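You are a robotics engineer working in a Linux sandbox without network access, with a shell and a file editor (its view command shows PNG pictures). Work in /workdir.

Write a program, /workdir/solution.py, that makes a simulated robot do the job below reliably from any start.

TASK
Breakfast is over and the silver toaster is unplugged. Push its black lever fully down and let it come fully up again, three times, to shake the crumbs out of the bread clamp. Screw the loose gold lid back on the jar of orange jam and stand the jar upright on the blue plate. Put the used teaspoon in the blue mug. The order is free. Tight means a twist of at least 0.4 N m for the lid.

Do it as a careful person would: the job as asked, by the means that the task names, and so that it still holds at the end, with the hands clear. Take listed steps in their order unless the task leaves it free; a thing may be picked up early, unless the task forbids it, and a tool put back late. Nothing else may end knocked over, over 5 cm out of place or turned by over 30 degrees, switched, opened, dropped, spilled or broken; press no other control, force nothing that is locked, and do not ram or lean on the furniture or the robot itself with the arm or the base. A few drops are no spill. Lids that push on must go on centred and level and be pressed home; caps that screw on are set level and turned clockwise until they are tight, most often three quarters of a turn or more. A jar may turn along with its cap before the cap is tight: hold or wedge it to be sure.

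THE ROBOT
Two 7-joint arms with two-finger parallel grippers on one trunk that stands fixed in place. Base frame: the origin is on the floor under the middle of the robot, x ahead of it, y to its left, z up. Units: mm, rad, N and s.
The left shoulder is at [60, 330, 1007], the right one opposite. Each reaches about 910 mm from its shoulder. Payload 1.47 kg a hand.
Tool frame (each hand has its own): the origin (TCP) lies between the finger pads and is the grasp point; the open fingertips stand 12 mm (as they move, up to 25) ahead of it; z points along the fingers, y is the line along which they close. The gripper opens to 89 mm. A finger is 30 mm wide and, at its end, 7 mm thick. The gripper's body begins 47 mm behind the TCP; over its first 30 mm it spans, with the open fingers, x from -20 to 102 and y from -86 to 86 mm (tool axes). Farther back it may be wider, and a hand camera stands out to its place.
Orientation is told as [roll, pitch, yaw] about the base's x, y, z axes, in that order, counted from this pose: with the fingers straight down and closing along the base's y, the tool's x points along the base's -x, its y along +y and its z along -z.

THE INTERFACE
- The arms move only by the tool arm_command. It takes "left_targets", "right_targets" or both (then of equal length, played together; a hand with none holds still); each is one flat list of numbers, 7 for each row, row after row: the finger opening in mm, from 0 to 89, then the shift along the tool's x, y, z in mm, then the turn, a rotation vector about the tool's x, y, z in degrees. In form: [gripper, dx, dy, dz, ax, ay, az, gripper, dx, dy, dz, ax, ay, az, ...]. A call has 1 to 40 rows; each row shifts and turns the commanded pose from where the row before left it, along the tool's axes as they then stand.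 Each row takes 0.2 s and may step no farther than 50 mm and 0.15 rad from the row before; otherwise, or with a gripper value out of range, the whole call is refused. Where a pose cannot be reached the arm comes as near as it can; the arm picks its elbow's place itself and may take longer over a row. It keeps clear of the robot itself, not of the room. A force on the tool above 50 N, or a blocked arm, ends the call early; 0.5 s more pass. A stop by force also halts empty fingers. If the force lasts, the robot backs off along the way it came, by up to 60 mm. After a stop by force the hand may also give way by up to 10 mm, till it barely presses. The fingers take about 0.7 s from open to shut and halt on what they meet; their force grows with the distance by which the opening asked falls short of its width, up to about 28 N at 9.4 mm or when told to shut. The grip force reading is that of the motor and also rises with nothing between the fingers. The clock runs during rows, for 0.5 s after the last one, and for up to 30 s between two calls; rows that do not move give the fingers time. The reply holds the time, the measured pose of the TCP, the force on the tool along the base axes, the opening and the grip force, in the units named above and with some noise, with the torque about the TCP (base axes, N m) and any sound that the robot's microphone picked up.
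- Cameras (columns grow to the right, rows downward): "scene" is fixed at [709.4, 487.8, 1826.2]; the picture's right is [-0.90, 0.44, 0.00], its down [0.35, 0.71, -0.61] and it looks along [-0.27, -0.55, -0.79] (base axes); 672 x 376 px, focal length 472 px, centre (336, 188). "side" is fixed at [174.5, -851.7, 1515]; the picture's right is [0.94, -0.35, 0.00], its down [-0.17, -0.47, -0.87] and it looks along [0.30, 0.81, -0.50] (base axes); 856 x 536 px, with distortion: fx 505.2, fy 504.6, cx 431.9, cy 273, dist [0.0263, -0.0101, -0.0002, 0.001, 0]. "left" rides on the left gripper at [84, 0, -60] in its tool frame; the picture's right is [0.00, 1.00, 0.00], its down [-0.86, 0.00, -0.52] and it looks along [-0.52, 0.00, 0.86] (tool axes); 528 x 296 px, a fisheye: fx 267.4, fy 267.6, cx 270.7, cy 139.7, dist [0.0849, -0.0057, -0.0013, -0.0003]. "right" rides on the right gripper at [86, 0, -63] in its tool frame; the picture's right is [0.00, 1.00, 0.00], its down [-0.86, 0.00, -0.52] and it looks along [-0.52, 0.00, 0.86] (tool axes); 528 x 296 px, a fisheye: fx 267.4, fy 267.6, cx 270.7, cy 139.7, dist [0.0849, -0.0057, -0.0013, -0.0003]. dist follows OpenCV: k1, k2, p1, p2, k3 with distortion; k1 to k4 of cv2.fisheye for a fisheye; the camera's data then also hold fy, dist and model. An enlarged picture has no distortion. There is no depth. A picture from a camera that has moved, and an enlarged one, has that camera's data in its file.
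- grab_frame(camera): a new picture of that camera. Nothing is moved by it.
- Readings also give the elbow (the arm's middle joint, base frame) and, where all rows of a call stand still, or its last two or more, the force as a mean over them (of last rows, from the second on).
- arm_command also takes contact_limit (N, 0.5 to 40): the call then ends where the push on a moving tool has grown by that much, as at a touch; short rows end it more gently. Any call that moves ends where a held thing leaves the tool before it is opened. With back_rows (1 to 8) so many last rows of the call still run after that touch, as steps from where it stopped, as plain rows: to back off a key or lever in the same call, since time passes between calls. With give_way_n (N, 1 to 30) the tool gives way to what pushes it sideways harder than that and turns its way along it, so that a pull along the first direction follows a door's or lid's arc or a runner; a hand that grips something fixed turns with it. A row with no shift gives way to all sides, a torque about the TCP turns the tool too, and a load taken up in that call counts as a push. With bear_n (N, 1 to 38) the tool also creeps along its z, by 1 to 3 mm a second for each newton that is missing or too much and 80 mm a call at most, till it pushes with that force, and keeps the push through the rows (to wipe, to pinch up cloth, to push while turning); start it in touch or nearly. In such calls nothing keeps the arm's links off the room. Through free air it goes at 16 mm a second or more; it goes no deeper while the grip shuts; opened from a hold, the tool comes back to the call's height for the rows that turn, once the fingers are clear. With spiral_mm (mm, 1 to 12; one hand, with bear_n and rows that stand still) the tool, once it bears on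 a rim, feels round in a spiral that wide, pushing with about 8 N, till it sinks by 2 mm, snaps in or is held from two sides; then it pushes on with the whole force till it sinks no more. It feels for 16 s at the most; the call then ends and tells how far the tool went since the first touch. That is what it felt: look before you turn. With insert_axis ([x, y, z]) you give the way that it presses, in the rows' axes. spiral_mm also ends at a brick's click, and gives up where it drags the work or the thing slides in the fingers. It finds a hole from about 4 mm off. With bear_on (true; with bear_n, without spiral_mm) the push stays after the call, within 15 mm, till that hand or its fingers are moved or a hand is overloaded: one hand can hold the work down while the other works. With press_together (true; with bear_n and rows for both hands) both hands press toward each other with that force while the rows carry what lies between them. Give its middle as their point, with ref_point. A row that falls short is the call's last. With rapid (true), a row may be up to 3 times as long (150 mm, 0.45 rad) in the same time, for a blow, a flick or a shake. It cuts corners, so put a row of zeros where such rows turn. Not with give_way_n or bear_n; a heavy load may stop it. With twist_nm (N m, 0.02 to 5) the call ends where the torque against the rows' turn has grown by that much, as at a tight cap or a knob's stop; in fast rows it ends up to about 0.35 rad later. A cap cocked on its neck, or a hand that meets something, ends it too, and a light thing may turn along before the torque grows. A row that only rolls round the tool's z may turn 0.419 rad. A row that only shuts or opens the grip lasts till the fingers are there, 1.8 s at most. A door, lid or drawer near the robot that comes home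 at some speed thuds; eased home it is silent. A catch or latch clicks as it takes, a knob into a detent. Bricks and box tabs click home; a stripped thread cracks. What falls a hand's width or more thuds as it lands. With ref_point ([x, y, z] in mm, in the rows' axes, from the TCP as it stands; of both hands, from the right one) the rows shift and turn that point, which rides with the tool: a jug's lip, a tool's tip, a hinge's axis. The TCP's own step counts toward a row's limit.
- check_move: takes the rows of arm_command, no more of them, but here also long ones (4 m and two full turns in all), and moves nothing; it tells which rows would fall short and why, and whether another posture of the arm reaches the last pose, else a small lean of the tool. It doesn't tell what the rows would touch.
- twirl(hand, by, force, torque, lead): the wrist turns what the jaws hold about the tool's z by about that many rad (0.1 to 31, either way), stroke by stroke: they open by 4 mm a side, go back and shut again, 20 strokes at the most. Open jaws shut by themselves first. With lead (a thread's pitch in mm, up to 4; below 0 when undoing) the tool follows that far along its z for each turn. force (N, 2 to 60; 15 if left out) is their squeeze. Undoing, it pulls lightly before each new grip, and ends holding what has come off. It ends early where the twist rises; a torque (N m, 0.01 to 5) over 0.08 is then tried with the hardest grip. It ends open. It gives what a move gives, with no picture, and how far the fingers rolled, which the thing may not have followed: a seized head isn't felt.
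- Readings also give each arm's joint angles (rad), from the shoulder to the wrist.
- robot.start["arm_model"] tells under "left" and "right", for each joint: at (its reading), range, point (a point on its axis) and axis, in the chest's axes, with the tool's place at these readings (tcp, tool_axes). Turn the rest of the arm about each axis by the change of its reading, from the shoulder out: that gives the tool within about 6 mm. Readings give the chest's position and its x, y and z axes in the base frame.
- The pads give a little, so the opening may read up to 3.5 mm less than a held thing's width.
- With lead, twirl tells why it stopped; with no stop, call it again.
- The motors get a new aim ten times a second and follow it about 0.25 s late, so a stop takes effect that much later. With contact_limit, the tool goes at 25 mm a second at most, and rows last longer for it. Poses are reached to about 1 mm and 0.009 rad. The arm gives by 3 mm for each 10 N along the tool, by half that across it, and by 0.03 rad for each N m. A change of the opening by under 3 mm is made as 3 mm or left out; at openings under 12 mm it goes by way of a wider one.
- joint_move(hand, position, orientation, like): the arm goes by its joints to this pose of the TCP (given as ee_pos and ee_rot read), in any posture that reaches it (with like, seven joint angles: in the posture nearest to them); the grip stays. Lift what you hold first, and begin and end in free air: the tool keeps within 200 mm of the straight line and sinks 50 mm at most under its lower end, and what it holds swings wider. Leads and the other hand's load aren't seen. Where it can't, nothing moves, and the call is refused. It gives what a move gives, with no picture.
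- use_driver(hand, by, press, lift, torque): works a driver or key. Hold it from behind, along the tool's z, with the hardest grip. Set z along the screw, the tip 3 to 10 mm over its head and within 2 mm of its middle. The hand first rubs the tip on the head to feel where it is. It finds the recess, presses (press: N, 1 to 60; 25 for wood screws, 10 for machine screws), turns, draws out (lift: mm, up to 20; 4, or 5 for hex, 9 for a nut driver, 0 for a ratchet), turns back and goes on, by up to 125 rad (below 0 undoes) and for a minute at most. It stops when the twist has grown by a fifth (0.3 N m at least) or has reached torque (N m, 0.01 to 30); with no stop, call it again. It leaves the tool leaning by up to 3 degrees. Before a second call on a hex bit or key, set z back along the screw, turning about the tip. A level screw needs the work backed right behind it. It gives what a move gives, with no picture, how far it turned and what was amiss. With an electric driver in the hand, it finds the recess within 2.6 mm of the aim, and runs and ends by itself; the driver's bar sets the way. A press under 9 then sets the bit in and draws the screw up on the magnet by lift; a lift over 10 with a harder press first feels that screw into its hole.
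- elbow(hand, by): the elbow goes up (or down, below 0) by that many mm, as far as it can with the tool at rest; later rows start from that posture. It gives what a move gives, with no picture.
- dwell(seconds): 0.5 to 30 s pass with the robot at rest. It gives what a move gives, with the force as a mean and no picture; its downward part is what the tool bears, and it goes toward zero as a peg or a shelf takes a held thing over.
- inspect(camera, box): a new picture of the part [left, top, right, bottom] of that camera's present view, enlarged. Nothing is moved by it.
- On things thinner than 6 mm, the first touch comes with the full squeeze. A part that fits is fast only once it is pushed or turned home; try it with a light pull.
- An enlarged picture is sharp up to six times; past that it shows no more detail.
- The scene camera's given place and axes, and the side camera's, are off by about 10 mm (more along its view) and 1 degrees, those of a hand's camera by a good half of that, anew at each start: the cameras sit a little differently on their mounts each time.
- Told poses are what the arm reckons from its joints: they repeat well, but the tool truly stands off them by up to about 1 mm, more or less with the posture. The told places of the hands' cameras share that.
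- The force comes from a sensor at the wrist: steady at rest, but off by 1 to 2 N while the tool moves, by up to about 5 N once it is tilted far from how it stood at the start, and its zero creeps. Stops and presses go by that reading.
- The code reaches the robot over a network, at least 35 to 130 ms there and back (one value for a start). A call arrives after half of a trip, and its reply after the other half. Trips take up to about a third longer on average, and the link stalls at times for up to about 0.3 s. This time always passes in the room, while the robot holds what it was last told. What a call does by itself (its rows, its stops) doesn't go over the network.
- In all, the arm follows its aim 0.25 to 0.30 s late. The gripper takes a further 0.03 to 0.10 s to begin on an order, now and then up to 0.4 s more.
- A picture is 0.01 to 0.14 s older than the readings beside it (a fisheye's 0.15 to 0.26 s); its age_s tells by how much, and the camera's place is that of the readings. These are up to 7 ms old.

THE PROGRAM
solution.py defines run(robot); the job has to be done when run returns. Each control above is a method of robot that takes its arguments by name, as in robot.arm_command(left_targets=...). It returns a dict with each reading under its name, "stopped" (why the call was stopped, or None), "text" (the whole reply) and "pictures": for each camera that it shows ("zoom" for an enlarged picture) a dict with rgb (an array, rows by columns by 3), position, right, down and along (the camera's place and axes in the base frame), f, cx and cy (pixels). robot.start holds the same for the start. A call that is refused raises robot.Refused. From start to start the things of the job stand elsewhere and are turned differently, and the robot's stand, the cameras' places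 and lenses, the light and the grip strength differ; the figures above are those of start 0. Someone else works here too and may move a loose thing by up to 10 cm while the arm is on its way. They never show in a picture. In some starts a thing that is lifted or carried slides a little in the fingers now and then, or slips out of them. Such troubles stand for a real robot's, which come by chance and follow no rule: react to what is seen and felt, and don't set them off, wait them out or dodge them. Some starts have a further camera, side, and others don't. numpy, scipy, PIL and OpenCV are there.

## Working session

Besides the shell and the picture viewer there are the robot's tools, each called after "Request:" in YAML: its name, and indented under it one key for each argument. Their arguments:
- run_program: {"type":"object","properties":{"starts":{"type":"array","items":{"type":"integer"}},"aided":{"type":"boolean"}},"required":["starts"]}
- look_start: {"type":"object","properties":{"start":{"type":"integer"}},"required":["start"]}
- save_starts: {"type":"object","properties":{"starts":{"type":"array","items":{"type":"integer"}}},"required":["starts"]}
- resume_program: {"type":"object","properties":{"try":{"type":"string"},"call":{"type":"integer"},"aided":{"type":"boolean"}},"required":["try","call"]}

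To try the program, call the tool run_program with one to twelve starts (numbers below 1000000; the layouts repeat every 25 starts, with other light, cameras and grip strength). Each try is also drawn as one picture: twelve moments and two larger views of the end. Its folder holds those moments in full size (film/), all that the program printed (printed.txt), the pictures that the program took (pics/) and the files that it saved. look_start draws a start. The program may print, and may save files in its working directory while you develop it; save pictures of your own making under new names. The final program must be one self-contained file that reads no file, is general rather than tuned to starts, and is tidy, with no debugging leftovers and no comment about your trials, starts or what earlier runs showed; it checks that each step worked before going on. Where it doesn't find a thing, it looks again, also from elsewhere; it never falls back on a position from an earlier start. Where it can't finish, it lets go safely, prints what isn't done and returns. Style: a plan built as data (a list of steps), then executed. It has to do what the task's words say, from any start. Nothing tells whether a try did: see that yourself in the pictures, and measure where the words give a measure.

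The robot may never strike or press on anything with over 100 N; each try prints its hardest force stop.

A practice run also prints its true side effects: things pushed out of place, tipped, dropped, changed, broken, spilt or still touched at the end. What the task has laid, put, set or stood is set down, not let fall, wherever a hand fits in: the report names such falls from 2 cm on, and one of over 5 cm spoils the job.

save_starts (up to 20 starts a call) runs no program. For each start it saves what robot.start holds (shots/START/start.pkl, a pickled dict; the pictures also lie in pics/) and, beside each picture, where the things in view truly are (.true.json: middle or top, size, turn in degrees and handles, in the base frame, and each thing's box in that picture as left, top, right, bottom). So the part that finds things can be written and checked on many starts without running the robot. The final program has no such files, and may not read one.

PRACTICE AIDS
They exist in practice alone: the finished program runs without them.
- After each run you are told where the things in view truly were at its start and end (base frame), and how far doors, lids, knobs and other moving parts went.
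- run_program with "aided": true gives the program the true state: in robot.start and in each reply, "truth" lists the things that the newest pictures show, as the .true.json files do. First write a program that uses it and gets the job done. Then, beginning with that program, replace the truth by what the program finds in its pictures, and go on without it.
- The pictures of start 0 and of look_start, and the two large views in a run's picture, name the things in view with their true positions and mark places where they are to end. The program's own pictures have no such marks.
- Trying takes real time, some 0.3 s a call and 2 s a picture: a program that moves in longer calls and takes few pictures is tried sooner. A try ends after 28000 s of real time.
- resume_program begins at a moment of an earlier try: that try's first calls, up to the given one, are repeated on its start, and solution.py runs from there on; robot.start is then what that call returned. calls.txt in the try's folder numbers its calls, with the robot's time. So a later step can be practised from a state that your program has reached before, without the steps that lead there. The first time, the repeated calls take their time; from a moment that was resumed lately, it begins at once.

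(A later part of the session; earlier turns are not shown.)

```bash
cd /workdir; cat src/b_arm.py src/c_view.py
```

```text
# ---------------------------------------------------------------- the arms

class Chain:
    """Kinematics of one arm, from the model that the robot gives."""

    def __init__(self, start, name):
        model = start["arm_model"][name]
        chest, origin = np.array(start["chest axes"]).T, np.array(start["chest position"])
        self.zero = np.array(model["at"])
        self.low, self.high = np.array(model["range"]).T
        self.points = np.array(model["point"]) @ chest.T + origin
        self.axes = np.array(model["axis"]) @ chest.T
        self.axes /= np.linalg.norm(self.axes, axis=1)[:, None]
        self.tcp = chest @ model["tcp"] + origin
        self.tool = Rotation.from_matrix(chest @ np.array(model["tool_axes"]).T).as_matrix()
        self.shoulder = self.points[0]
        self.side = np.sign(self.shoulder[1])

    def forward(self, joints):
        """TCP, tool axes, and each joint's point and axis."""
        rot, shift = np.eye(3), np.zeros(3)
        points, axes = np.empty((7, 3)), np.empty((7, 3))
        for i, step in enumerate(turn(self.axes * (joints - self.zero)[:, None])):
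            points[i], axes[i] = rot @ self.points[i] + shift, rot @ self.axes[i]
            rot = rot @ step
            shift = points[i] - rot @ self.points[i]
        return rot @ self.tcp + shift, rot @ self.tool, points, axes

    def solve(self, pose, joints, rounds=40):
        """Joint angles for a pose, reached from the given ones; None if there are none."""
        for _ in range(rounds):
            pos, rot, points, axes = self.forward(joints)
            error = np.r_[(pose[0] - pos) / 500, rot @ turn_between(rot, pose[1])]
            if np.abs(error).max() < 2e-3:
                return joints
            jac = np.r_[np.cross(axes, pos - points).T / 500, axes.T]
            step = jac.T @ np.linalg.solve(jac @ jac.T + 3e-4 * np.eye(6), error)
            step *= min(1.0, 0.5 / np.abs(step).max())
            joints = np.clip(joints + step, self.low + 0.08, self.high - 0.08)
        return None

    def postures(self, pose):
        """Elbow-up postures for a pose, with the wrist swung to either side or not at all."""
        base, found = -self.side * np.radians(bearing(pose[0] - self.shoulder)), []
        for swing, roll in itertools.product((0.0, 1.6, -1.6), (0.0, 2.2, -2.2)):
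            joints = self.solve(pose, np.array([base, 0.2, 0.0, 1.6, swing, 1.2, roll]))
            if joints is None or max(abs(joints[0] - base), abs(joints[2])) > 1.2 or not 0.25 < joints[5] < 2.7:
                continue
            if all(np.abs(joints - other).max() > 0.4 for other in found):
                found.append(joints)
                yield joints

    def trace(self, joints, poses):
        """The postures met on straight ways through these poses; None if the arm can't follow."""
        passed = [joints]
        for pose in way_through(poses, 35, 0.2):
            joints = self.solve(pose, passed[-1], 8)
            if joints is None or np.abs(joints - passed[-1]).max() > 0.6 or joints[5] < 0.2:
                return None
            passed.append(joints)
        return passed

    def stretch(self, pose):
        """How far the hand's root is from the shoulder; the arm is straight at about 725."""
        return np.linalg.norm(backed(pose, 269)[0] - self.shoulder)

    def drawn_in(self, pose, z):
        """The pose at another height, as much nearer to the shoulder as an easy reach asks."""
        pose, inward = (at(pose[0], z), pose[1]), heading(bearing(self.shoulder - pose[0]))
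        while self.stretch(pose) > 680 and gap(pose[0], self.shoulder) > 250:
            pose = shifted(pose, 10 * inward)
        return pose

    def link_balls(self, joints):
        """Balls (x, y, z, radius) that cover the wrist, the forearm and the elbow."""
        pos, rot, points, axes = self.forward(joints)
        wrist, outward = points[5], axes[5] * self.side
        back = axes[4] * np.sign(axes[4] @ (points[3] - wrist))
        centres = [pos - 250 * rot[:, 2], wrist - 25 * outward, wrist + 62 * outward,
                   wrist + 68 * outward + 70 * back, wrist + 30 * outward + 150 * back,
                   wrist + 220 * back, points[3]]
        return np.c_[centres, [45, 48, 48, 40, 45, 48, 60]]


@dataclass
class Load:
    name: str
    width: float
    picked: int


class Arm:
    """One arm with its gripper: readings, and moves to poses in the base frame.

    `trail` lists the poses that lead back to free air. While the hand carries something,
    `load` is that thing's name, its width and the place in the trail where it was picked up.
    """

    def __init__(self, robot, readings, name):
        self.robot, self.readings, self.name = robot, readings, name
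        self.chain = Chain(robot.start, name)
        self.aim = self.pose
        self.opening = min(OPEN, self.width)
        self.trail, self.load = [], None

    def read(self, key):
        return np.array(self.readings[f"{self.name}_{key}"], float)

    @property
    def pose(self):
        return self.read("ee_pos"), Rotation.from_euler("xyz", self.read("ee_rot")).as_matrix() @ TOOL_AT_ZERO

    @property
    def pos(self):
        return self.read("ee_pos")

    @property
    def joints(self):
        return self.read("joint angles")

    @property
    def width(self):
        return float(self.read("width"))

    @property
    def has_load(self):
        return self.load is not None and self.width > WIDTHS[self.load.name][0]

    def take_up(self, name):
        self.load = Load(name, self.width, len(self.trail))

    def play(self, poses, **options):
        """Send one row for each pose. Returns why the arm was stopped, or None."""
        for first in range(0, len(poses), MOST_ROWS):
            rows = []
            for pos, rot in poses[first:first + MOST_ROWS]:
                rows += [self.opening, *(self.aim[1].T @ (pos - self.aim[0])),
                         *np.degrees(turn_between(self.aim[1], rot))]
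                self.aim = pos, rot
            reply = self.robot.arm_command(**{f"{self.name}_targets": [float(x) for x in rows]}, **options)
            self.readings.update(reply)
            if reply["stopped"]:
                self.aim = self.pose
                return reply["stopped"]
        return None

    def move(self, *poses, step=45.0):
        """Go straight through free air from pose to pose, with soft starts and ends."""
        for pose in poses:
            self.trail.append(self.aim)
            for tolerance in (3, 8):
                shares = even_shares(self.aim, pose, step / 1.6, 0.09)
                if stopped := self.play(between(self.aim, pose, (1 - np.cos(np.pi * shares)) / 2)):
                    raise Failed(f"the {self.name} arm was stopped: {stopped}")
                if np.linalg.norm(self.pos - pose[0]) < tolerance:
                    break
                self.aim = self.pose
            else:
                raise Failed(f"the {self.name} arm fell short")

    def feel(self, pose, force, step=4.0):
        """Go slowly toward a pose. True if something was touched on the way."""
        self.trail.append(self.aim)
        step = max(step, np.linalg.norm(pose[0] - self.aim[0]) / (MOST_ROWS - 1))
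        stopped = self.play(way_through([self.aim, pose], step, 0.1), contact_limit=force)
        if self.load and not self.has_load:
            raise Failed(f"the {self.load.name} slipped out of the fingers")
        return bool(stopped)

    def pull(self, distance):
        """Rise by so much and come back. Returns the upward force on the tool at the top."""
        start = self.aim
        self.play([shifted(start, share * distance * UP) for share in (0.3, 0.6, 1, 1, 1, 1)])
        force = self.read("force")[2]
        self.play([start] * 2)
        return force

    def rest(self, rows):
        self.play([self.aim] * rows)

    def grip(self, opening):
        self.opening = float(opening)
        self.rest(1)
        return self.width

    def swing(self, pose, joints):
        """Go by the joints to a pose, in the given posture."""
        angles = Rotation.from_matrix(pose[1] @ TOOL_AT_ZERO).as_euler("xyz")
        try:
            reply = self.robot.joint_move(hand=self.name, position=[float(x) for x in pose[0]],
                                          orientation=angles.tolist(), like=joints.tolist())
        except self.robot.Refused as refusal:
            raise Failed(f"the {self.name} arm can't get there: {refusal}")
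        self.readings.update(reply)
        self.aim, self.trail = self.pose if reply["stopped"] else pose, []
        if reply["stopped"]:
            raise Failed(f"the {self.name} arm was stopped: {reply['stopped']}")


# ---------------------------------------------------------------- pictures

def ramp(values, low, high):
    return np.clip((values - low) / (high - low), 0, 1)


class View:
    """An enlarged picture from a hand camera, with the camera's place."""

    def __init__(self, picture, arm):
        self.hand = arm.name
        self.rgb = np.ascontiguousarray(picture["rgb"])
        self.focal, self.centre = picture["f"], np.array([picture["cx"], picture["cy"]])
        axes = np.c_[picture["right"], picture["down"], picture["along"]]
        self.told = np.array(picture["position"]), Rotation.from_matrix(axes).as_matrix()
        self.mount(np.zeros(6))
        self.clear = self.beside_fingers(arm.pose, arm.width)
        self.colours = self.sort_colours()

    def beside_fingers(self, pose, opening):
        """1 where the picture shows the room, 0 where the hand's own fingers may hide it."""
        clear = np.ones(self.rgb.shape[:2], np.uint8)
        inner, tip = opening / 2 - 3, fingertip(opening) + 2
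        for side in (-1, 1):
            corners = np.array([[x, side * (inner + y), z] for x in (-17, 17)
                                for y, z in ((0, tip), (15, tip), (0, -45), (45, -45))])
            cv2.fillConvexPoly(clear, cv2.convexHull(self.project(pose[0] + corners @ pose[1].T).astype(np.int32)), 0)
        return clear

    def sort_colours(self):
        """How surely each pixel is gold, orange, blue or paler than the counter; how cool and how light it is."""
        red, green, blue = np.log(cv2.GaussianBlur(self.rgb.astype(np.float32), (0, 0), 0.8) + 8).transpose(2, 0, 1)
        cool = np.minimum(green - red, 0.1)
        return {"gold": ramp(green - blue, 0.33, 0.6) * ramp(red - green, 0.45, 0.3),
                "orange": ramp(red - blue, 0.6, 0.95) * ramp(red - green, 0.28, 0.4) * ramp(green - blue, 0.2, 0.35),
                "blue": ramp(blue - red, 0.15, 0.5), "pale": ramp(cool - np.median(cool), 0.05, 0.14),
                "cool": cool, "light": green}

    def mount(self, error):
        """Correct the told place by the camera's shift (mm) and turn (degrees) on its mount."""
        self.origin = self.told[0] + self.told[1] @ error[:3]
        self.axes = self.told[1] @ turn(np.radians(error[3:]))

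    def project(self, points):
        local = (np.asarray(points, float) - self.origin) @ self.axes
        return self.centre + self.focal * local[..., :2] / np.maximum(local[..., 2:], 1.0)

    def sample(self, image, points):
        """An image's values where a grid of points shows; 0 outside it."""
        return cv2.remap(image, self.project(points).astype(np.float32), None, cv2.INTER_LINEAR)

    def rays(self, pixels):
        local = (np.asarray(pixels, float) - self.centre) / self.focal
        return local @ self.axes[:, :2].T + self.axes[:, 2]

    def on_level(self, pixels, z):
        """Where the rays of these pixels meet a level plane."""
        rays = self.rays(pixels)
        return self.origin + rays * (z - self.origin[2]) / np.minimum(rays[..., 2:], -1e-3)


def shared_features(views):
    """Spots seen in two views: (one view, the other, their pixels in each)."""
    sift, matcher = cv2.SIFT_create(1500, contrastThreshold=0.02), cv2.BFMatcher()
    found = [(view, *sift.detectAndCompute(cv2.cvtColor(view.rgb, cv2.COLOR_RGB2GRAY), view.clear))
             for view in views]
    for (a, spots_a, looks_a), (b, spots_b, looks_b) in itertools.combinations(found, 2):
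        if min(len(spots_a), len(spots_b)) < 2:
            continue
        pairs = [(spots_a[best.queryIdx].pt, spots_b[best.trainIdx].pt)
                 for best, second in matcher.knnMatch(looks_a, looks_b, 2) if best.distance < 0.75 * second.distance]
        if pairs:
            yield a, b, *np.array(pairs).transpose(1, 0, 2) - 0.25


def calibrate(views, level=None):
    """Make all views agree on the counter's grain.

    Returns both cameras' mount errors, the counter's height (unless given) and points where it is bare.
    """
    shared = list(shared_features(views))
    if not shared:
        raise Failed("the pictures share nothing")

    def on_counter(guess):
        for view in views:
            view.mount(guess[:6] if view.hand == "left" else guess[6:12])
        z = level or guess[12]
        return np.concatenate([np.stack([a.on_level(in_a, z), b.on_level(in_b, z)], 1)[..., :2]
                               for a, b, in_a, in_b in shared])

    def mismatch(guess):
        return np.diff(on_counter(guess), axis=1)[:, 0]

    def agreeing(guess, reach):
        return np.linalg.norm(mismatch(guess), axis=1) < reach

    lowest = min(view.origin[2] for view in views)
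    guess = prior = max((np.r_[np.zeros(12), z] for z in np.arange(lowest - 600, lowest - 100, 10)),
                        key=lambda flat: agreeing(flat, 12).sum())
    slack = np.r_[np.tile([6.0, 6.0, 6.0, 0.6, 0.6, 0.6], 2), 50.0]
    for reach in (25, 6, 2.5):
        kept = agreeing(guess, reach)
        if kept.sum() < 100:
            raise Failed("the pictures share too little of the counter")
        guess = optimize.least_squares(lambda g: np.r_[mismatch(g)[kept].ravel(), (g - prior) / slack], guess,
                                       loss="soft_l1", f_scale=reach / 4).x
    return {"left": guess[:6], "right": guess[6:12]}, level or guess[12], on_counter(guess)[kept, 0]


def top_grid(view, z, step):
    """A level grid of points over what the view shows from steeply above."""
    reach = 1.6 * (view.origin[2] - z)
    offsets = np.arange(-reach, reach, step)
    return at(view.origin, z) + np.stack(np.meshgrid(offsets, offsets, [0.0], indexing="ij"), -1)[:, :, 0]
```

```bash
cd /workdir; cat src/f_plan.py
```

```text
# ---------------------------------------------------------------- the counter as it is known

@dataclass
class Kitchen:
    """The counter's height, where it is bare, and where each thing stands (the lever: its top)."""
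    level: float = None
    bare: cKDTree = None
    places: dict = field(default_factory=dict)
    handle_bearing: float = 0.0
    bowl_bearing: float = 0.0
    jar_lean: np.ndarray = None
    spoon_in_mug: bool = False

    def __getitem__(self, name):
        if name not in self.places:
            raise Failed(f"the {name} was not found")
        return self.places[name]

    def with_thing(self, name, place):
        return replace(self, places={**self.places, name: place})

    def leans(self, name):
        return name in ("jar", "lid") and self.jar_lean is not None

    def axes(self, name):
        return self.jar_lean if self.leans(name) else UPRIGHT

    def lies(self, name):
        return self.axes(name)[2, 2] < 0.8

    def stands_on(self, upper, lower, tolerance):
        if upper not in self.places or lower not in self.places or self.lies(upper):
            return False
        return self[upper][2] > self[lower][2] and gap(self[upper], self[lower]) < tolerance

    @property
    def lid_on_jar(self):
        return self.leans("lid") or self.stands_on("lid", "jar", 30)

    def fit(self, view, name, place):
        """How well a view from close by shows a round thing at this place."""
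        return rim_fit(view, place) if name == "mug" else round_fit([view], ROUND[name], place, self.axes(name))

    def on_spoon(self, along):
        """Points of the spoon, so far from its middle toward its bowl."""
        return self["spoon"] + np.multiply.outer(along, heading(self.bowl_bearing)) + 8 * UP

    @property
    def front_edge(self):
        return np.percentile(self.bare.data[:, 0], 1)

    def is_bare(self, spot, radius):
        probes = np.concatenate([spot + share * radius * CIRCLE[::4] for share in (0.2, 0.6, 1.0)])
        return self.bare.query(probes[:, :2])[0].max() < 20

    def bare_spots(self, radius):
        grid = itertools.product(range(380, 660, 20), range(-240, 260, 20))
        return [spot for spot in (at(xy, self.level) for xy in grid) if self.is_bare(spot, radius)]

    def blocks(self, name):
        """Upright rounded blocks (x, y, half length, half width, corner radius, top) that cover a thing."""
        x, y, z = foot = self[name]
        if name == "lever":
            return [(x + 150, y, 100, 55, 38, z + 30), (x + 4, y, 8, 38, 8, z + 4)]
        if name == "spoon":
            return [(*point[:2], 0, 0, 15, z + 14) for point in self.on_spoon(range(-55, 56, 22))]
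        if self.leans(name):
            axis = self["jar"] + np.outer((20, 55, 90), self.jar_lean[:, 2])
            return [(*point[:2], 0, 0, 38, point[2] + 36) for point in axis]
        blocks = [(x, y, 0, 0, ROUND[name].radius + 1, z + ROUND[name].height)]
        if name == "mug":
            blocks += [(*(foot + reach * heading(self.handle_bearing))[:2], 0, 0, 12, z + 90) for reach in (48, 66)]
            if "spoon" not in self.places:
                blocks.append((x, y, 0, 0, 55, z + 130))
        return blocks

    def room(self, balls, meets=()):
        """The least distance between balls (x, y, z, radius) and the things, other than those to be met."""
        if (balls[:, 2] - balls[:, 3]).min() < self.level - 4:
            return -np.inf
        room = np.inf
        for block in np.array([block for name in self.places if name not in meets for block in self.blocks(name)]):
            aside = np.linalg.norm(np.maximum(np.abs(balls[:, :2] - block[:2]) - block[2:4], 0), axis=1) - block[4]
            above = balls[:, 2] - block[5]
            distances = np.where(np.minimum(aside, above) > 0, np.hypot(aside, above), np.maximum(aside, above))
            room = min(room, (distances - balls[:, 3]).min())
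        return room


def find_things(views, level, bare, jar_closed):
    """The kitchen as these views show it."""
    kitchen = Kitchen(level, cKDTree(bare))

    def note(name, place):
        if place is not None:
            kitchen.places[name] = place

    note("plate", find_round(views, ROUND["plate"], level))
    note("mug", find_round(views, ROUND["mug"], level))
    note("lever", find_lever(views, level))
    spoon, kitchen.bowl_bearing = find_spoon(views, level) or (None, 0.0)
    note("spoon", spoon)
    if "mug" in kitchen.places:
        kitchen.handle_bearing = find_handle(views, kitchen["mug"])
        kitchen.spoon_in_mug = spoon is None and any(shows_spoon_in_mug(view, kitchen["mug"]) for view in views)
    for name, heights in (("jar", (0.0,)), ("lid", (0.0, LID_CLOSED))):
        place = find_round(views, ROUND[name], *(level + height for height in heights))
        if place is not None and "plate" in kitchen.places and gap(place, kitchen["plate"]) < 70:
            place = find_round(views, ROUND[name], place[2] + PLATE_FLOOR)
        note(name, place)
    lid = kitchen.places.get("lid")
    if lid is not None and lid[2] >= level + LID_CLOSED and gap(lid, kitchen.places.get("jar", lid)) < 30:
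        note("jar", lid - LID_CLOSED * UP)
    foot, axes = jar_closed and find_closed_jar(views, level) or (None, UPRIGHT)
    if axes[2, 2] < np.cos(np.radians(13)):
        kitchen.jar_lean = axes
        kitchen.places.update(jar=foot, lid=foot + LID_CLOSED * axes[:, 2])
    return kitchen


def find_near(view, kitchen, name):
    """Where a view from close by shows a thing that was found before; None if it doesn't."""
    old = kitchen[name]
    if name == "lever":
        return find_lever([view], kitchen.level, old, (25, 25))
    if name == "spoon":
        place, fit = climb(lambda place: spoon_fits("handle", [view], place, old[2])[0],
                           [*old[:2], kitchen.bowl_bearing], (3, 1.5, 0.5))
        shift, across = at(place, old[2]) - old, heading(kitchen.bowl_bearing + 90)
        return old + (shift @ across) * across if fit > 0.48 and np.linalg.norm(shift) < 15 else None
    ways = [heading(bearing(kitchen.jar_lean[:, 2]) + 90)] if kitchen.leans(name) else UPRIGHT[:2]
    shift, fit = climb(lambda shift: kitchen.fit(view, name, old + shift @ ways),
                       np.zeros(len(ways)), (6, 3, 1.5, 0.7, 0.3))
    return old + shift @ ways if fit > 0.35 else None


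# ---------------------------------------------------------------- choosing ways for the hands

SAFE_HEIGHT = 275.0
JAR_GRIP, LID_GRIP, HOLDER_GRIP = 80.0, 22.5, 58.0
STROKE, LID_PITCH = 80.0, 4.0
SPOON_OPENING, LOW_CARRY, HIGH_CARRY = 34.0, 55.0, 170.0


@functools.cache
def hand_balls(opening):
    """Balls that cover the gripper and its camera, in tool axes."""
    half, links = opening / 2, 62 + 24 * opening / OPEN
    boxes = (((-15, 15), (half, half + 9), (-15, fingertip(opening))),
             ((-18, 18), (half, half + 28), (-47, -15)),
             ((-26, 26), (0, links), (-95, -47)),
             ((45, 102), (0, 22), (-95, -47)),
             ((-55, 45), (0, 40), (-105, -82)),
             ((-45, 45), (0, 45), (-200, -105)))
    points = np.array([point for box in boxes for point in itertools.product(
        *(np.linspace(low, high, int((high - low) / 30) + 2) for low, high in box))])
    return np.c_[np.r_[points, points * [1, -1, 1]], np.zeros(2 * len(points))]


def laden(opening, grasp, points, radius=0.0):
    """Balls that cover the hand and the points that it takes hold of at this pose."""
    return np.r_[hand_balls(opening), np.c_[(np.array(points) - grasp[0]) @ grasp[1], np.full(len(points), radius)]]


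@dataclass
class Leg:
    """Part of a route: the poses to pass, what rides on the tool, and the things that it may touch."""
    poses: list
    balls: np.ndarray
    meets: tuple = ()


@dataclass
class Route:
    """Legs for one arm. It swings to `entry`, in the posture `joints`, and goes straight from there on."""
    arm: Arm
    cost: float
    legs: list
    entry: tuple = None
    joints: np.ndarray = None


def hand_room(kitchen, route):
    room, last = np.inf, route.entry
    for leg in route.legs:
        passed = way_through([last, *leg.poses], 35, 0.35)
        centres = np.concatenate([pos + leg.balls[:, :3] @ rot.T for pos, rot in passed])
        radii = np.resize(leg.balls[:, 3], len(centres))
        room, last = min(room, kitchen.room(np.c_[centres, radii], leg.meets)), leg.poses[-1]
    return room


def choose(kitchen, routes):
    """The cheapest route that keeps clear of things and that its arm can follow; None if there is none."""
    rated = []
    for route in routes:
        chain, poses = route.arm.chain, [pose for leg in route.legs for pose in leg.poses]
        stretch = max(chain.stretch(pose) for pose in poses)
        if stretch > 718:
            continue
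        route.entry = chain.drawn_in(poses[0], max(poses[0][0][2], kitchen.level + SAFE_HEIGHT))
        room = hand_room(kitchen, route)
        if room > 6:
            rated.append((route.cost + 2 * max(0, 30 - room) + max(0, stretch - 685), route, poses))
    for _, route, poses in sorted(rated, key=lambda rating: rating[0])[:120]:
        chain = route.arm.chain
        for route.joints in chain.postures(route.entry):
            passed = chain.trace(route.joints, [route.entry, *poses])
            if passed and kitchen.room(np.concatenate([chain.link_balls(joints) for joints in passed])) > 5:
                return route
    return None


def way_to(arm, grasp):
    """The stages on the way to a grasp; the thing is looked at from each."""
    hover = backed(grasp, 110)
    return [arm.chain.drawn_in(hover, hover[0][2]), backed(grasp, 55), grasp]


def outward(arm, point):
    return bearing(point - arm.chain.shoulder)


def feeling_routes(kitchen, arms):
    """Shut fingertips straight down to a bare spot."""
    spots = sorted(kitchen.bare_spots(45), key=lambda spot: gap(spot, (500, 0)))
    for arm, spot in itertools.product(arms, spots[:40]):
        touch = spot + UP * fingertip(SHUT), pointing(outward(arm, spot))
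        yield Route(arm, gap(spot, (500, 0)) / 10, [Leg([backed(touch, 30), touch], hand_balls(SHUT))])


def jar_holds(kitchen, arm, target):
    """Ways to hold the jar: (cost, the hand's pose where it is, the pose with it upright at the target).

    The fingers close across a jar's lean. The flatter they point, the lower they can grip.
    """
    jar, axes = kitchen["jar"], kitchen.axes("jar")
    for swing in range(-120, 121, 30):
        if kitchen.leans("jar"):
            holds = itertools.product(bearing(axes[:, 2]) + np.array([0, 180]), (90, 70, 55, 40, 25, 5), (0, 180))
        else:
            holds = itertools.product([outward(arm, jar) + swing], (90, 70, 55, 40), [0])
        for azimuth, down, roll in holds:
            grip = np.interp(down, (5, 40), (52, JAR_GRIP))
            grasp = jar + grip * axes[:, 2], axes @ pointing(azimuth, down, roll)
            release = target + grip * UP, pointing(outward(arm, target) + swing, down, roll)
            if down == 90 or abs(swing) <= 60:
                yield max(slant(grasp), slant(release)) / 3 + abs(swing) / 10, grasp, release


def jar_routes(kitchen, arms, target):
    """Legs: to the jar, with it low across to the target, and away."""
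    onto_plate = target[2] > kitchen.level
    meets, lifts = (("jar", "lid", "plate"), (33, 125)) if onto_plate else (("jar",), (15, 33, 125))
    body = kitchen["jar"] + np.concatenate([36 * CIRCLE[::4] + z * UP for z in (0, 50, 100)]) @ kitchen.axes("jar").T
    for arm, lift in itertools.product(arms, lifts):
        for cost, grasp, release in jar_holds(kitchen, arm, target):
            across = [(at(pos, kitchen.level + JAR_GRIP + lift), rot) for pos, rot in (grasp, release)]
            yield Route(arm, cost + lift ** 2 / 100, [
                Leg(way_to(arm, grasp), hand_balls(OPEN), meets),
                Leg([*across, release], laden(72, grasp, body), meets),
                Leg([backed(release, 55)], hand_balls(OPEN), meets)])


def holder_routes(kitchen, arm):
    """The hand comes in nearly level and takes the jar by its belly."""
    jar = kitchen["jar"]
    for swing in range(-5, 66, 10):
        azimuth = outward(arm, jar) - arm.chain.side * swing
        grasp = jar + HOLDER_GRIP * UP - 6 * heading(azimuth), pointing(azimuth, 5)
        way_in = [shifted(backed(grasp, back), up * UP) for back, up in ((100, 45), (25, 25), (0, 0))]
        yield Route(arm, abs(swing - 28), [Leg(way_in, hand_balls(OPEN), ("jar", "lid"))])


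def lid_routes(kitchen, arm, holding):
    """Legs: to the lid, with it to beside the jar's mouth, and through a stroke on the jar.

    The strokes keep fingers and camera away from the other hand, which points along the bearing `holding`.
    """
    lid, jar, first = kitchen["lid"], kitchen["jar"], holding + STROKE / 2 + 5
    seat = jar + (LID_SEAT + LID_GRIP) * UP
    beside = seat + 32 * UP + 60 * heading(first), pointing(first)
    strokes = [(seat + 20 * UP, pointing(first)), (seat, pointing(first)), (seat, pointing(first - STROKE))]
    swings, meets = ((0,), ("lid", "jar")) if kitchen.lid_on_jar else (range(-175, 176, 25), ("lid",))
    for swing in swings:
        grasp = lid + LID_GRIP * UP, pointing(first + swing)
        risen = arm.chain.drawn_in(grasp, beside[0][2])
        yield Route(arm, abs(swing) / 10, [
            Leg(way_to(arm, grasp), hand_balls(OPEN), meets),
            Leg([risen, beside], laden(61, grasp, lid + 31 * CIRCLE[::4]), meets),
            Leg(strokes, hand_balls(72), ("lid", "jar"))])


def screwing_routes(kitchen, arms):
    """Routes for one hand to hold the jar where it stands and for the other to screw; None if there are none."""
    for holder, screwer in (arms, arms[::-1]):
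        if gap(kitchen["jar"], screwer.chain.shoulder) > 620:
            continue
        for candidate in sorted(holder_routes(kitchen, holder), key=lambda route: route.cost):
            if hold := choose(kitchen, [candidate]):
                holding = bearing(hold.legs[0].poses[-1][1][:, 2])
                if screw := choose(kitchen, lid_routes(kitchen, screwer, holding)):
                    return hold, screw
    return None


def route_to_work_spot(kitchen, arms):
    """A route that takes the jar to a near spot where both hands can work on it."""
    def badness(spot):
        reach = sorted(gap(spot, arm.chain.shoulder) for arm in arms)
        return gap(spot, kitchen["jar"]) + 3 * max(0, reach[1] - 580)

    for spot in sorted(kitchen.bare_spots(50), key=badness):
        if kitchen.room(np.array([[*spot + 5 * UP, 0]]), ("jar",)) < 95:
            continue
        if screwing_routes(kitchen.with_thing("jar", spot), arms):
            if route := choose(kitchen, jar_routes(kitchen, arms, spot)):
                return route
    return None


def lever_routes(kitchen, arms):
    """Legs: from where the camera sees the lever to just over it, and down its whole travel."""
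    knob = kitchen["lever"]
    for arm, roll, azimuth, down in itertools.product(arms, (90, -90), (0, 15, -15), (45, 55, 38)):
        rot = pointing(azimuth, down, roll)
        touch = knob + (1 + 7 * np.sin(np.radians(down)) - 5) * heading(0) + 7 * np.cos(np.radians(down)) * UP
        touch = backed((touch, rot), fingertip(SHUT))
        over = shifted(touch, 18 * UP)
        yield Route(arm, abs(azimuth) + abs(down - 45) + gap(knob, arm.chain.shoulder) / 20, [
            Leg([backed(over, 150), backed(over, 40)], hand_balls(SHUT)),
            Leg([over, touch, shifted(touch, -LEVER_TRAVEL * UP)], hand_balls(SHUT), ("lever",))])


def spoon_grasp(kitchen, where, rot):
    """The fingertips just over the counter, round the spoon at `where` from its middle."""
    return backed((kitchen.on_spoon(where) + (15 * abs(rot[2, 0]) - 6) * UP, rot), fingertip(22))


def spoon_routes(kitchen, arms):
    """Legs: to the spoon's handle; round and bowl down to beside the mug; in and away.

    The spoon is turned round where it lay or halfway to the mug: well within the counter, and low if that is bare.
    """
    spoon, mug, safe_x = kitchen["spoon"], kitchen["mug"], kitchen.front_edge + 90
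    behind_fingers = hand_balls(22)[hand_balls(22)[:, 2] < -40]
    for arm, tilt, skew, swing, inward, (share, height) in itertools.product(
            arms, (15, 8, 0), (0, 10, -10), (45, -45, 65, -65, 85, -85), {0, max(0, safe_x - spoon[0])},
            ((0.5, LOW_CARRY), (0, LOW_CARRY), (0.5, HIGH_CARRY))):
        handle = outward(arm, spoon) + wrap(kitchen.bowl_bearing + 180 + skew - outward(arm, spoon))
        grasp = spoon_grasp(kitchen, -20, pointing(handle, 90 + tilt))
        with_spoon = laden(8, grasp, kitchen.on_spoon((-65, 35, 60)), 8)
        bowl_end = grasp[1].T @ (kitchen.on_spoon(70) - grasp[0])

        azimuth = outward(arm, mug) + swing
        hanging = pointing(azimuth, 23 + tilt)
        over, inside = ((mug + ahead * heading(azimuth) + z * UP - hanging @ bowl_end, hanging)
                        for ahead, z in ((4, ROUND["mug"].height + 22), (-18, MUG_FLOOR)))
        beside = shifted(over, -125 * heading(azimuth))

        lifted = [shifted(grasp, 20 * UP + ahead * heading(0)) for ahead in (0, inward)]
        risen = arm.chain.drawn_in(lifted[1], kitchen.level + height)
        x, y, _ = arm.chain.drawn_in((spoon + share * (mug - spoon), pointing(0)), risen[0][2] + 60)[0]
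        pivot = at((max(x, safe_x), y), risen[0][2])
        if height == LOW_CARRY and not kitchen.is_bare(pivot, 70):
            continue
        round_about = [(pivot, pointing(angle, 90 + tilt)) for angle in np.linspace(handle, azimuth, 4)]

        cost = 2 * (15 - tilt) + 2 * abs(skew) + abs(swing) / 5 + abs(handle - azimuth) / 30 + height / 7
        yield Route(arm, cost + sum(max(0, safe_x - pose[0][0]) for pose in (risen, beside)) / 3, [
            Leg(way_to(arm, grasp), hand_balls(SPOON_OPENING), ("spoon",)),
            Leg([*lifted, risen, *round_about, beside], with_spoon, ("spoon",)),
            Leg([over, inside, backed(inside, 70)], behind_fingers, ("spoon",))])


def spoon_shifting_routes(kitchen, arms, target):
    """Legs: to any part of the spoon's handle, and with it across to the target.

    A spoon that lies close to something may stay that close, but no closer.
    """
    shift, points = target - kitchen["spoon"], kitchen.on_spoon((-65, -35, 35, 60))
    spare = [min(8, kitchen.room(np.array([[*point, 8]]), ("spoon",))) for point in points]
    for arm, where, facing, skew, down, lift in itertools.product(
            arms, (-20, 8, -32, -55), (0, 180), (0, 20, -20, 35, -35), (90, 105, 75, 60, 45), (10, 125)):
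        grasp = spoon_grasp(kitchen, where, pointing(kitchen.bowl_bearing + facing + skew, down))
        with_spoon = laden(8, grasp, points, spare)
        yield Route(arm, abs(where + 10) / 2 + abs(skew) + abs(down - 90) / 2 + lift / 3, [
            Leg(way_to(arm, grasp), hand_balls(SPOON_OPENING), ("spoon",)),
            Leg([shifted(grasp, way) for way in (lift * UP, lift * UP + shift, shift)], with_spoon, ("spoon",))])


def route_to_lay_spoon(kitchen, arms):
    """A route that takes the spoon to an open spot, from which a hand can bring it to the mug."""
    def badness(spot):
        return gap(spot, kitchen["spoon"]) + 3 * max(0, 150 - kitchen.room(np.array([[*spot + 5 * UP, 0]]), ("spoon",)))

    for spot in sorted(kitchen.bare_spots(70), key=badness)[:45:3]:
        afterwards = kitchen.with_thing("spoon", spot)
        if choose(afterwards, spoon_routes(afterwards, arms)):
            if route := choose(kitchen, spoon_shifting_routes(kitchen, arms, spot)):
                return route
    return None
```

```bash
cd /workdir; cat src/g_job.py src/h_main.py
```

```text
# ---------------------------------------------------------------- the job

TIGHT_TWIST, LEAST_TURN = 0.55, 150.0
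LEVER_STROKES = 3

# For the left hand; mirrored for the right one: x, y, height, azimuth, degrees down.
PARKING = (300, 430, 1280, 110, 90)
LOOKOUTS = ((400, 60, 1280, 180, 90), (400, 330, 1280, 205, 90), (520, 260, 1210, 90, 90),
            (600, 300, 1260, 0, 55), (560, 20, 1260, -25, 55))
LOOKOUT_SHIFTS = ((0, 0, 0, 0, 0), (-30, 50, 0, 15, 0), (20, -40, -30, -15, 0), (-40, 100, -20, 0, -10))


def screwed(pose, degrees):
    """The pose of a hand that has turned the lid so far down its thread."""
    return pose[0] - degrees / 360 * LID_PITCH * UP, turn(-np.radians(degrees) * UP) @ pose[1]


class Job:
    """What the robot knows and has done so far, and the steps that it can take."""

    def __init__(self, robot):
        readings = dict(robot.start)
        self.robot = robot
        self.arms = [Arm(robot, readings, name) for name in ("left", "right")]
        self.kitchen = Kitchen()
        self.mounts = {arm.name: np.zeros(6) for arm in self.arms}
        self.felt_level = None
        self.setbacks, self.missed_at = 0, {}
        self.lid_tightened = False
        self.lid_turned = self.lever_strokes = 0

    # ------------------------------------------------------------ looking

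    def look(self, arm):
        height, width = self.robot.start["pictures"][arm.name]["rgb"].shape[:2]
        box = [int(0.21 * width), int(0.07 * height), int(0.815 * width), int(0.91 * height)]
        arm.rest(1)
        view = View(self.robot.inspect(camera=arm.name, box=box)["pictures"]["zoom"], arm)
        view.mount(self.mounts[arm.name])
        return view

    def survey(self):
        """Look over the counter with both hands, from other places after each setback, and find everything."""
        views, shift = [], np.array(LOOKOUT_SHIFTS[self.setbacks % len(LOOKOUT_SHIFTS)])
        self.kitchen.places.clear()
        self.go_to(self.arms[0], PARKING)
        for arm in self.arms[::-1]:
            for lookout in LOOKOUTS:
                with contextlib.suppress(Failed):
                    self.go_to(arm, lookout + shift)
                    views.append(self.look(arm))
            self.go_to(arm, PARKING)
        if self.felt_level is None:
            self.take_in(views)
            self.feel_counter()
        self.take_in(views)

    def take_in(self, views):
        self.mounts, level, bare = calibrate(views, self.felt_level)
        self.kitchen = find_things(views, level, bare, self.lid_tightened)

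    def feel_counter(self):
        route = self.plan(feeling_routes(self.kitchen, self.arms), "a bare spot")
        arm, touch = route.arm, route.legs[0].poses[-1]
        self.set_out(route, SHUT)
        if not arm.feel(shifted(touch, -10 * UP), 3, 2) or abs(arm.pos[2] - touch[0][2]) > 8:
            raise Failed("the counter was not felt where it was seen")
        self.felt_level = arm.pos[2] - fingertip(SHUT) - 0.5
        self.withdraw()

    def miss(self, name):
        """A close look doesn't show a thing: a setback, unless a new survey has since found it right there again.

        The hand that stands a fallen jar up has its camera too low to tell; it goes by feel.
        """
        if name in ("lid", "plate") and self.kitchen.lies("jar"):
            return
        place, before = self.kitchen[name], self.missed_at.get(name)
        if before is None or gap(place, before) > 8:
            self.missed_at[name] = place
            raise Failed(f"the {name} is not seen where it was")

    def find_again(self, arm, name, tolerance=15.0):
        """Look at a thing from where the hand is, and note its place; it must be near where it was."""
        new = find_near(self.look(arm), self.kitchen, name)
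        if new is None or gap(new, self.kitchen[name]) > tolerance:
            self.miss(name)
        else:
            self.kitchen.places[name] = new
        return self.kitchen[name]

    def see_in_place(self, arm, name):
        """From so close that only part of a round thing shows: check that it is still in its place."""
        if self.kitchen.fit(self.look(arm), name, self.kitchen[name]) < 0.2:
            self.miss(name)

    # ------------------------------------------------------------ moving

    def go_to(self, arm, place):
        x, y, z, azimuth, down = place
        pose = np.array([x, arm.chain.side * y, z], float), pointing(arm.chain.side * azimuth, down)
        if np.linalg.norm(arm.pos - pose[0]) < 5:
            return
        postures = list(arm.chain.postures(pose))
        if not postures:
            raise Failed(f"the {arm.name} arm has no posture for that place")
        arm.swing(pose, min(postures, key=lambda joints: np.abs(joints - arm.joints).sum()))

    def plan(self, routes, purpose):
        route = choose(self.kitchen, routes)
        if route is None:
            raise Failed(f"there is no clear way to {purpose}")
        return route

    def set_out(self, route, opening):
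        arm = route.arm
        arm.grip(opening)
        try:
            arm.swing(route.entry, route.joints)
        except Failed:
            self.go_to(arm, LOOKOUTS[2])
            arm.swing(route.entry, route.joints)
        arm.move(route.legs[0].poses[0])

    def reach(self, route, name, opening=OPEN):
        """Come up to a thing in stages, and look at each whether it is still there."""
        arm, planned = route.arm, self.kitchen[name]
        self.set_out(route, opening)
        for pose in route.legs[0].poses[1:]:
            if arm.feel(shifted(pose, self.find_again(arm, name) - planned), 4):
                raise Failed(f"the hand touched something on its way to the {name}")

    def take(self, route, name, seen_by=None):
        self.reach(route, seen_by or name)
        self.see_in_place(route.arm, seen_by or name)
        self.grasp(route.arm, name)

    def grasp(self, arm, name):
        """Grip with the full force, yet so that the fingers would not run on into a thing that slips."""
        low, high = WIDTHS[name]
        if not low < arm.grip(max(SHUT, low - 8)) < high:
            raise Failed(f"the fingers missed the {name}")

    def release(self, arm, opening=OPEN):
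        """Open the fingers. The way back to free air now leads along them, and up."""
        arm.load = None
        arm.grip(opening)
        clear = backed(arm.aim, 55)
        arm.trail = [arm.chain.drawn_in(clear, max(clear[0][2], self.kitchen.level + SAFE_HEIGHT)), clear]

    def put_back(self, arm):
        """Take the load back along its way, and set it down where it was picked up."""
        picked, *way = arm.trail[arm.load.picked:] or [arm.aim]
        arm.move(*way[::-1], step=12)
        arm.feel(shifted(picked, -3 * UP), 3, 2)

    def withdraw(self):
        """Leave everything standing safely, and park both hands."""
        for arm in sorted(self.arms, key=lambda arm: arm.load is not None):
            if arm.load:
                opening = min(OPEN, arm.load.width + 25)
                with contextlib.suppress(Failed):
                    if arm.has_load:
                        self.put_back(arm)
                self.release(arm, opening)
            elif arm.width > arm.opening + 1:
                arm.grip(min(OPEN, arm.width + 25))
            for pose in arm.trail[::-1]:
                with contextlib.suppress(Failed):
                    arm.move(pose)
            with contextlib.suppress(Failed):
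                self.go_to(arm, PARKING)
            arm.grip(OPEN)

    def take_jar(self, route):
        self.take(route, "jar", "lid" if self.kitchen.lid_on_jar else "jar")
        route.arm.take_up("jar")

    def take_spoon(self, route):
        """Pinch the handle with the fingertips just clear of the counter."""
        arm = route.arm
        self.reach(route, "spoon", SPOON_OPENING)
        arm.move(shifted(arm.aim, 3 * UP))
        arm.grip(22)
        if not arm.feel(shifted(arm.aim, -10 * UP), 3, 1.5):
            raise Failed("the counter was not felt beside the spoon")
        arm.move(shifted(arm.aim, 0.7 * UP))
        self.grasp(arm, "spoon")
        arm.take_up("spoon")

    def set_down(self, route, onto=None):
        """Carry the load low and slowly along a route, and set it down by feel."""
        arm, (risen, over, down) = route.arm, route.legs[1].poses
        arm.move(level_with(arm.aim, risen), over, step=12)
        if onto:
            self.see_in_place(arm, onto)
        if not arm.feel(shifted(down, -6 * UP), 3, 2):
            raise Failed(f"the {arm.load.name} found nothing to rest on")
        self.release(arm, min(OPEN, arm.width + 20))

    # ------------------------------------------------------------ steps

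    def make_room_for_jar(self):
        route = route_to_work_spot(self.kitchen, self.arms)
        if route is None:
            raise Failed("there is no spot where both hands can work on the jar")
        self.take_jar(route)
        self.set_down(route)

    def serve_jar(self):
        route = self.plan(jar_routes(self.kitchen, self.arms, self.kitchen["plate"] + PLATE_FLOOR * UP), "the plate")
        self.take_jar(route)
        self.set_down(route, onto="plate")

    def screw_on_lid(self):
        """One hand holds the jar on the counter; the other sets the lid on it and turns it."""
        routes = screwing_routes(self.kitchen, self.arms)
        if routes is None:
            raise Failed("the hands can't both get at the jar")
        hold, screw = routes
        arm, holder, seat = screw.arm, hold.arm, screw.legs[2].poses[1]
        if self.kitchen.lid_on_jar:
            self.take(hold, "jar")
            self.take(screw, "lid")
            arm.take_up("lid")
        else:
            self.take(screw, "lid")
            arm.take_up("lid")
            arm.move(*screw.legs[1].poses, step=30)
            self.take(hold, "jar")
            jar, closing = self.kitchen["jar"], holder.pose[1][:, 1]
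            neck = jar + closing * (closing @ (holder.pos - jar)), arm.aim[1]
            arm.move(level_with(neck, arm.aim), level_with(neck, shifted(seat, 22 * UP)), step=25)
            self.lid_turned = 0.0
        self.start_thread(arm, seat)
        try:
            self.tighten_lid(arm, (at(arm.aim[0], seat[0][2]), seat[1]))
        finally:
            self.release(arm, 72)

    def turn_lid(self, arm, degrees):
        """Turn the lid clockwise along its thread. True if the twist stopped it on the way."""
        start = arm.aim
        stopped = arm.play([screwed(start, part) for part in np.linspace(0, degrees, 17)[1:]], twist_nm=0.2)
        self.lid_turned += wrap(bearing(start[1][:, 0]) - bearing(arm.pose[1][:, 0]))
        return bool(stopped)

    def centre_lid(self, arm, seat):
        """Lower the lid lightly. While it stays on the rim, shift it toward the side that the torque shows to bear."""
        sunk = seat[0][2] + 3.5
        for _ in range(10):
            arm.feel(level_with(arm.aim, shifted(seat, -12 * UP)), 2.5, 1.2)
            if arm.pos[2] < sunk:
                return
            sunk, clear = max(sunk, arm.pos[2] - 4.5), shifted(arm.aim, 1.5 * UP)
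            arm.play([shifted(clear, -3.5 * UP)] * 4)
            loaded = arm.read("ft_torque")
            arm.play([clear] * 4)
            arm.play([shifted(clear, 1.3 * heading(bearing(np.cross(UP, loaded - arm.read("ft_torque")))))] * 2)

    def start_thread(self, arm, seat):
        """Set the lid over the neck, turn it under a push, and try with a pull whether the thread has taken it."""
        unloaded = arm.read("force")[2]
        for _ in range(3):
            self.centre_lid(arm, seat)
            start, turned = (arm.aim[0], seat[1]), self.lid_turned
            arm.play(way_through([arm.aim, shifted(start, -3.5 * UP)], 2, 0.09))
            jammed = self.turn_lid(arm, STROKE / 2)
            if (not jammed or self.lid_turned > LEAST_TURN) and arm.pull(9) < unloaded - 2.5:
                arm.load = None
                return
            arm.play(way_through([arm.aim, start, shifted(start, 6 * UP)], 2, 0.09))
            self.lid_turned = turned
        raise Failed("the lid does not catch the jar's thread")

    def tighten_lid(self, arm, seat):
        """Turn the lid in strokes till it stops, then little by little till the twist is enough."""
        snug = False
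        for _ in range(10):
            arm.grip(72)
            arm.move(shifted(seat, -min(self.lid_turned / 360, 1) * LID_PITCH * UP))
            arm.rest(2)
            unloaded, start = arm.read("ft_torque")[2], arm.aim
            self.grasp(arm, "lid")
            if snug:
                break
            snug = self.turn_lid(arm, STROKE)
        if not snug or self.lid_turned < LEAST_TURN:
            raise Failed("the lid does not run down its thread as it should")
        for degrees in np.arange(1.5, STROKE / 2, 1.5):
            arm.play([screwed(start, degrees)] * 3)
            if arm.read("ft_torque")[2] - unloaded > TIGHT_TWIST:
                self.lid_tightened = True
                return
        raise Failed("the lid's twist stays too low")

    def work_lever(self):
        """Push the lever to its end stop, go up with it, and see that it is back at the top."""
        route = self.plan(lever_routes(self.kitchen, self.arms), "the lever")
        arm, planned = route.arm, self.kitchen["lever"]
        self.set_out(route, SHUT)
        shift = self.find_again(arm, "lever") - planned
        lookout, way_back = arm.aim, list(arm.trail)
        near, over, _, bottom = (shifted(pose, shift) for pose in route.legs[0].poses[1:] + route.legs[1].poses)
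        while self.lever_strokes < LEVER_STROKES:
            arm.move(near)
            unloaded = arm.read("force")[2]
            if arm.feel(over, 4) or arm.feel(bottom, 12):
                raise Failed("the hand met something before the lever was down")
            for depth in range(3, 19, 3):
                arm.play([shifted(bottom, -depth * UP)])
                if arm.read("force")[2] - unloaded > 8:
                    break
            if abs(arm.pos[2] - bottom[0][2]) > 7:
                raise Failed("the lever's end stop was not felt")
            arm.move(over, step=15)
            arm.move(near, lookout)
            arm.trail = list(way_back)
            self.find_again(arm, "lever", 4)
            self.lever_strokes += 1

    def make_room_for_spoon(self):
        route = route_to_lay_spoon(self.kitchen, self.arms)
        if route is None:
            raise Failed("there is no way to bring the spoon out in the open")
        self.take_spoon(route)
        self.set_down(route)

    def put_spoon_in_mug(self):
        route = self.plan(spoon_routes(self.kitchen, self.arms), "the spoon and the mug")
        arm, (over, inside, _) = route.arm, route.legs[2].poses
        self.take_spoon(route)
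        arm.move(level_with(arm.aim, route.legs[1].poses[0]), *route.legs[1].poses[1:], step=30)
        self.see_in_place(arm, "mug")
        arm.move(over, step=25)
        arm.feel(shifted(inside, -5 * UP), 2.5, 3)
        if arm.pos[2] > inside[0][2] + 25:
            raise Failed("the spoon did not reach the mug's bottom")
        self.see_in_place(arm, "mug")
        self.release(arm, 22)

    # ------------------------------------------------------------ what holds now

    def lid_is_tight(self):
        return self.lid_tightened and self.kitchen.lid_on_jar

    def jar_has_room(self):
        with contextlib.suppress(Failed):
            return self.lid_is_tight() or screwing_routes(self.kitchen, self.arms) is not None
        return False

    def jar_is_served(self):
        return self.kitchen.stands_on("jar", "plate", 25)

    def lever_is_worked(self):
        return self.lever_strokes >= LEVER_STROKES

    def spoon_has_room(self):
        with contextlib.suppress(Failed):
            return self.spoon_is_in_mug() or choose(self.kitchen, spoon_routes(self.kitchen, self.arms)) is not None
        return False

    def spoon_is_in_mug(self):
        return self.kitchen.spoon_in_mug


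# ---------------------------------------------------------------- the plan

@dataclass(frozen=True)
class Step:
    """What is to be done, how, how to tell that it holds, and what must hold before."""
    what: str
    do: Callable
    holds: Callable
    needs: tuple = ()

    def is_due(self, job):
        return not self.holds(job) and all(need(job) for need in self.needs)


PLAN = [
    Step("stand the jar where both hands reach it", Job.make_room_for_jar, Job.jar_has_room),
    Step("screw the lid on the jar", Job.screw_on_lid, Job.lid_is_tight, (Job.jar_has_room,)),
    Step("stand the jar on the blue plate", Job.serve_jar, Job.jar_is_served, (Job.lid_is_tight,)),
    Step("push the toaster's lever down three times", Job.work_lever, Job.lever_is_worked),
    Step("lay the teaspoon where a hand can take it", Job.make_room_for_spoon, Job.spoon_has_room),
    Step("put the teaspoon in the blue mug", Job.put_spoon_in_mug, Job.spoon_is_in_mug, (Job.spoon_has_room,)),
]
TRIES = 5


def run(robot):
    """Look, take the first step of the plan that doesn't hold yet, and look again, till none is left."""
    job, tries = Job(robot), collections.Counter()
    while job.setbacks < TRIES * len(PLAN):
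        try:
            job.survey()
            step = next((step for step in PLAN if tries[step] < TRIES and step.is_due(job)), None)
            if step is None:
                break
            tries[step] += 1
            step.do(job)
        except (Failed, robot.Refused) as setback:
            print(f"Setback: {setback}")
            job.setbacks += 1
        job.withdraw()
    undone = [step.what for step in PLAN if not step.holds(job)]
    print("Not done: " + "; ".join(undone) if undone else "The job is done.")
```

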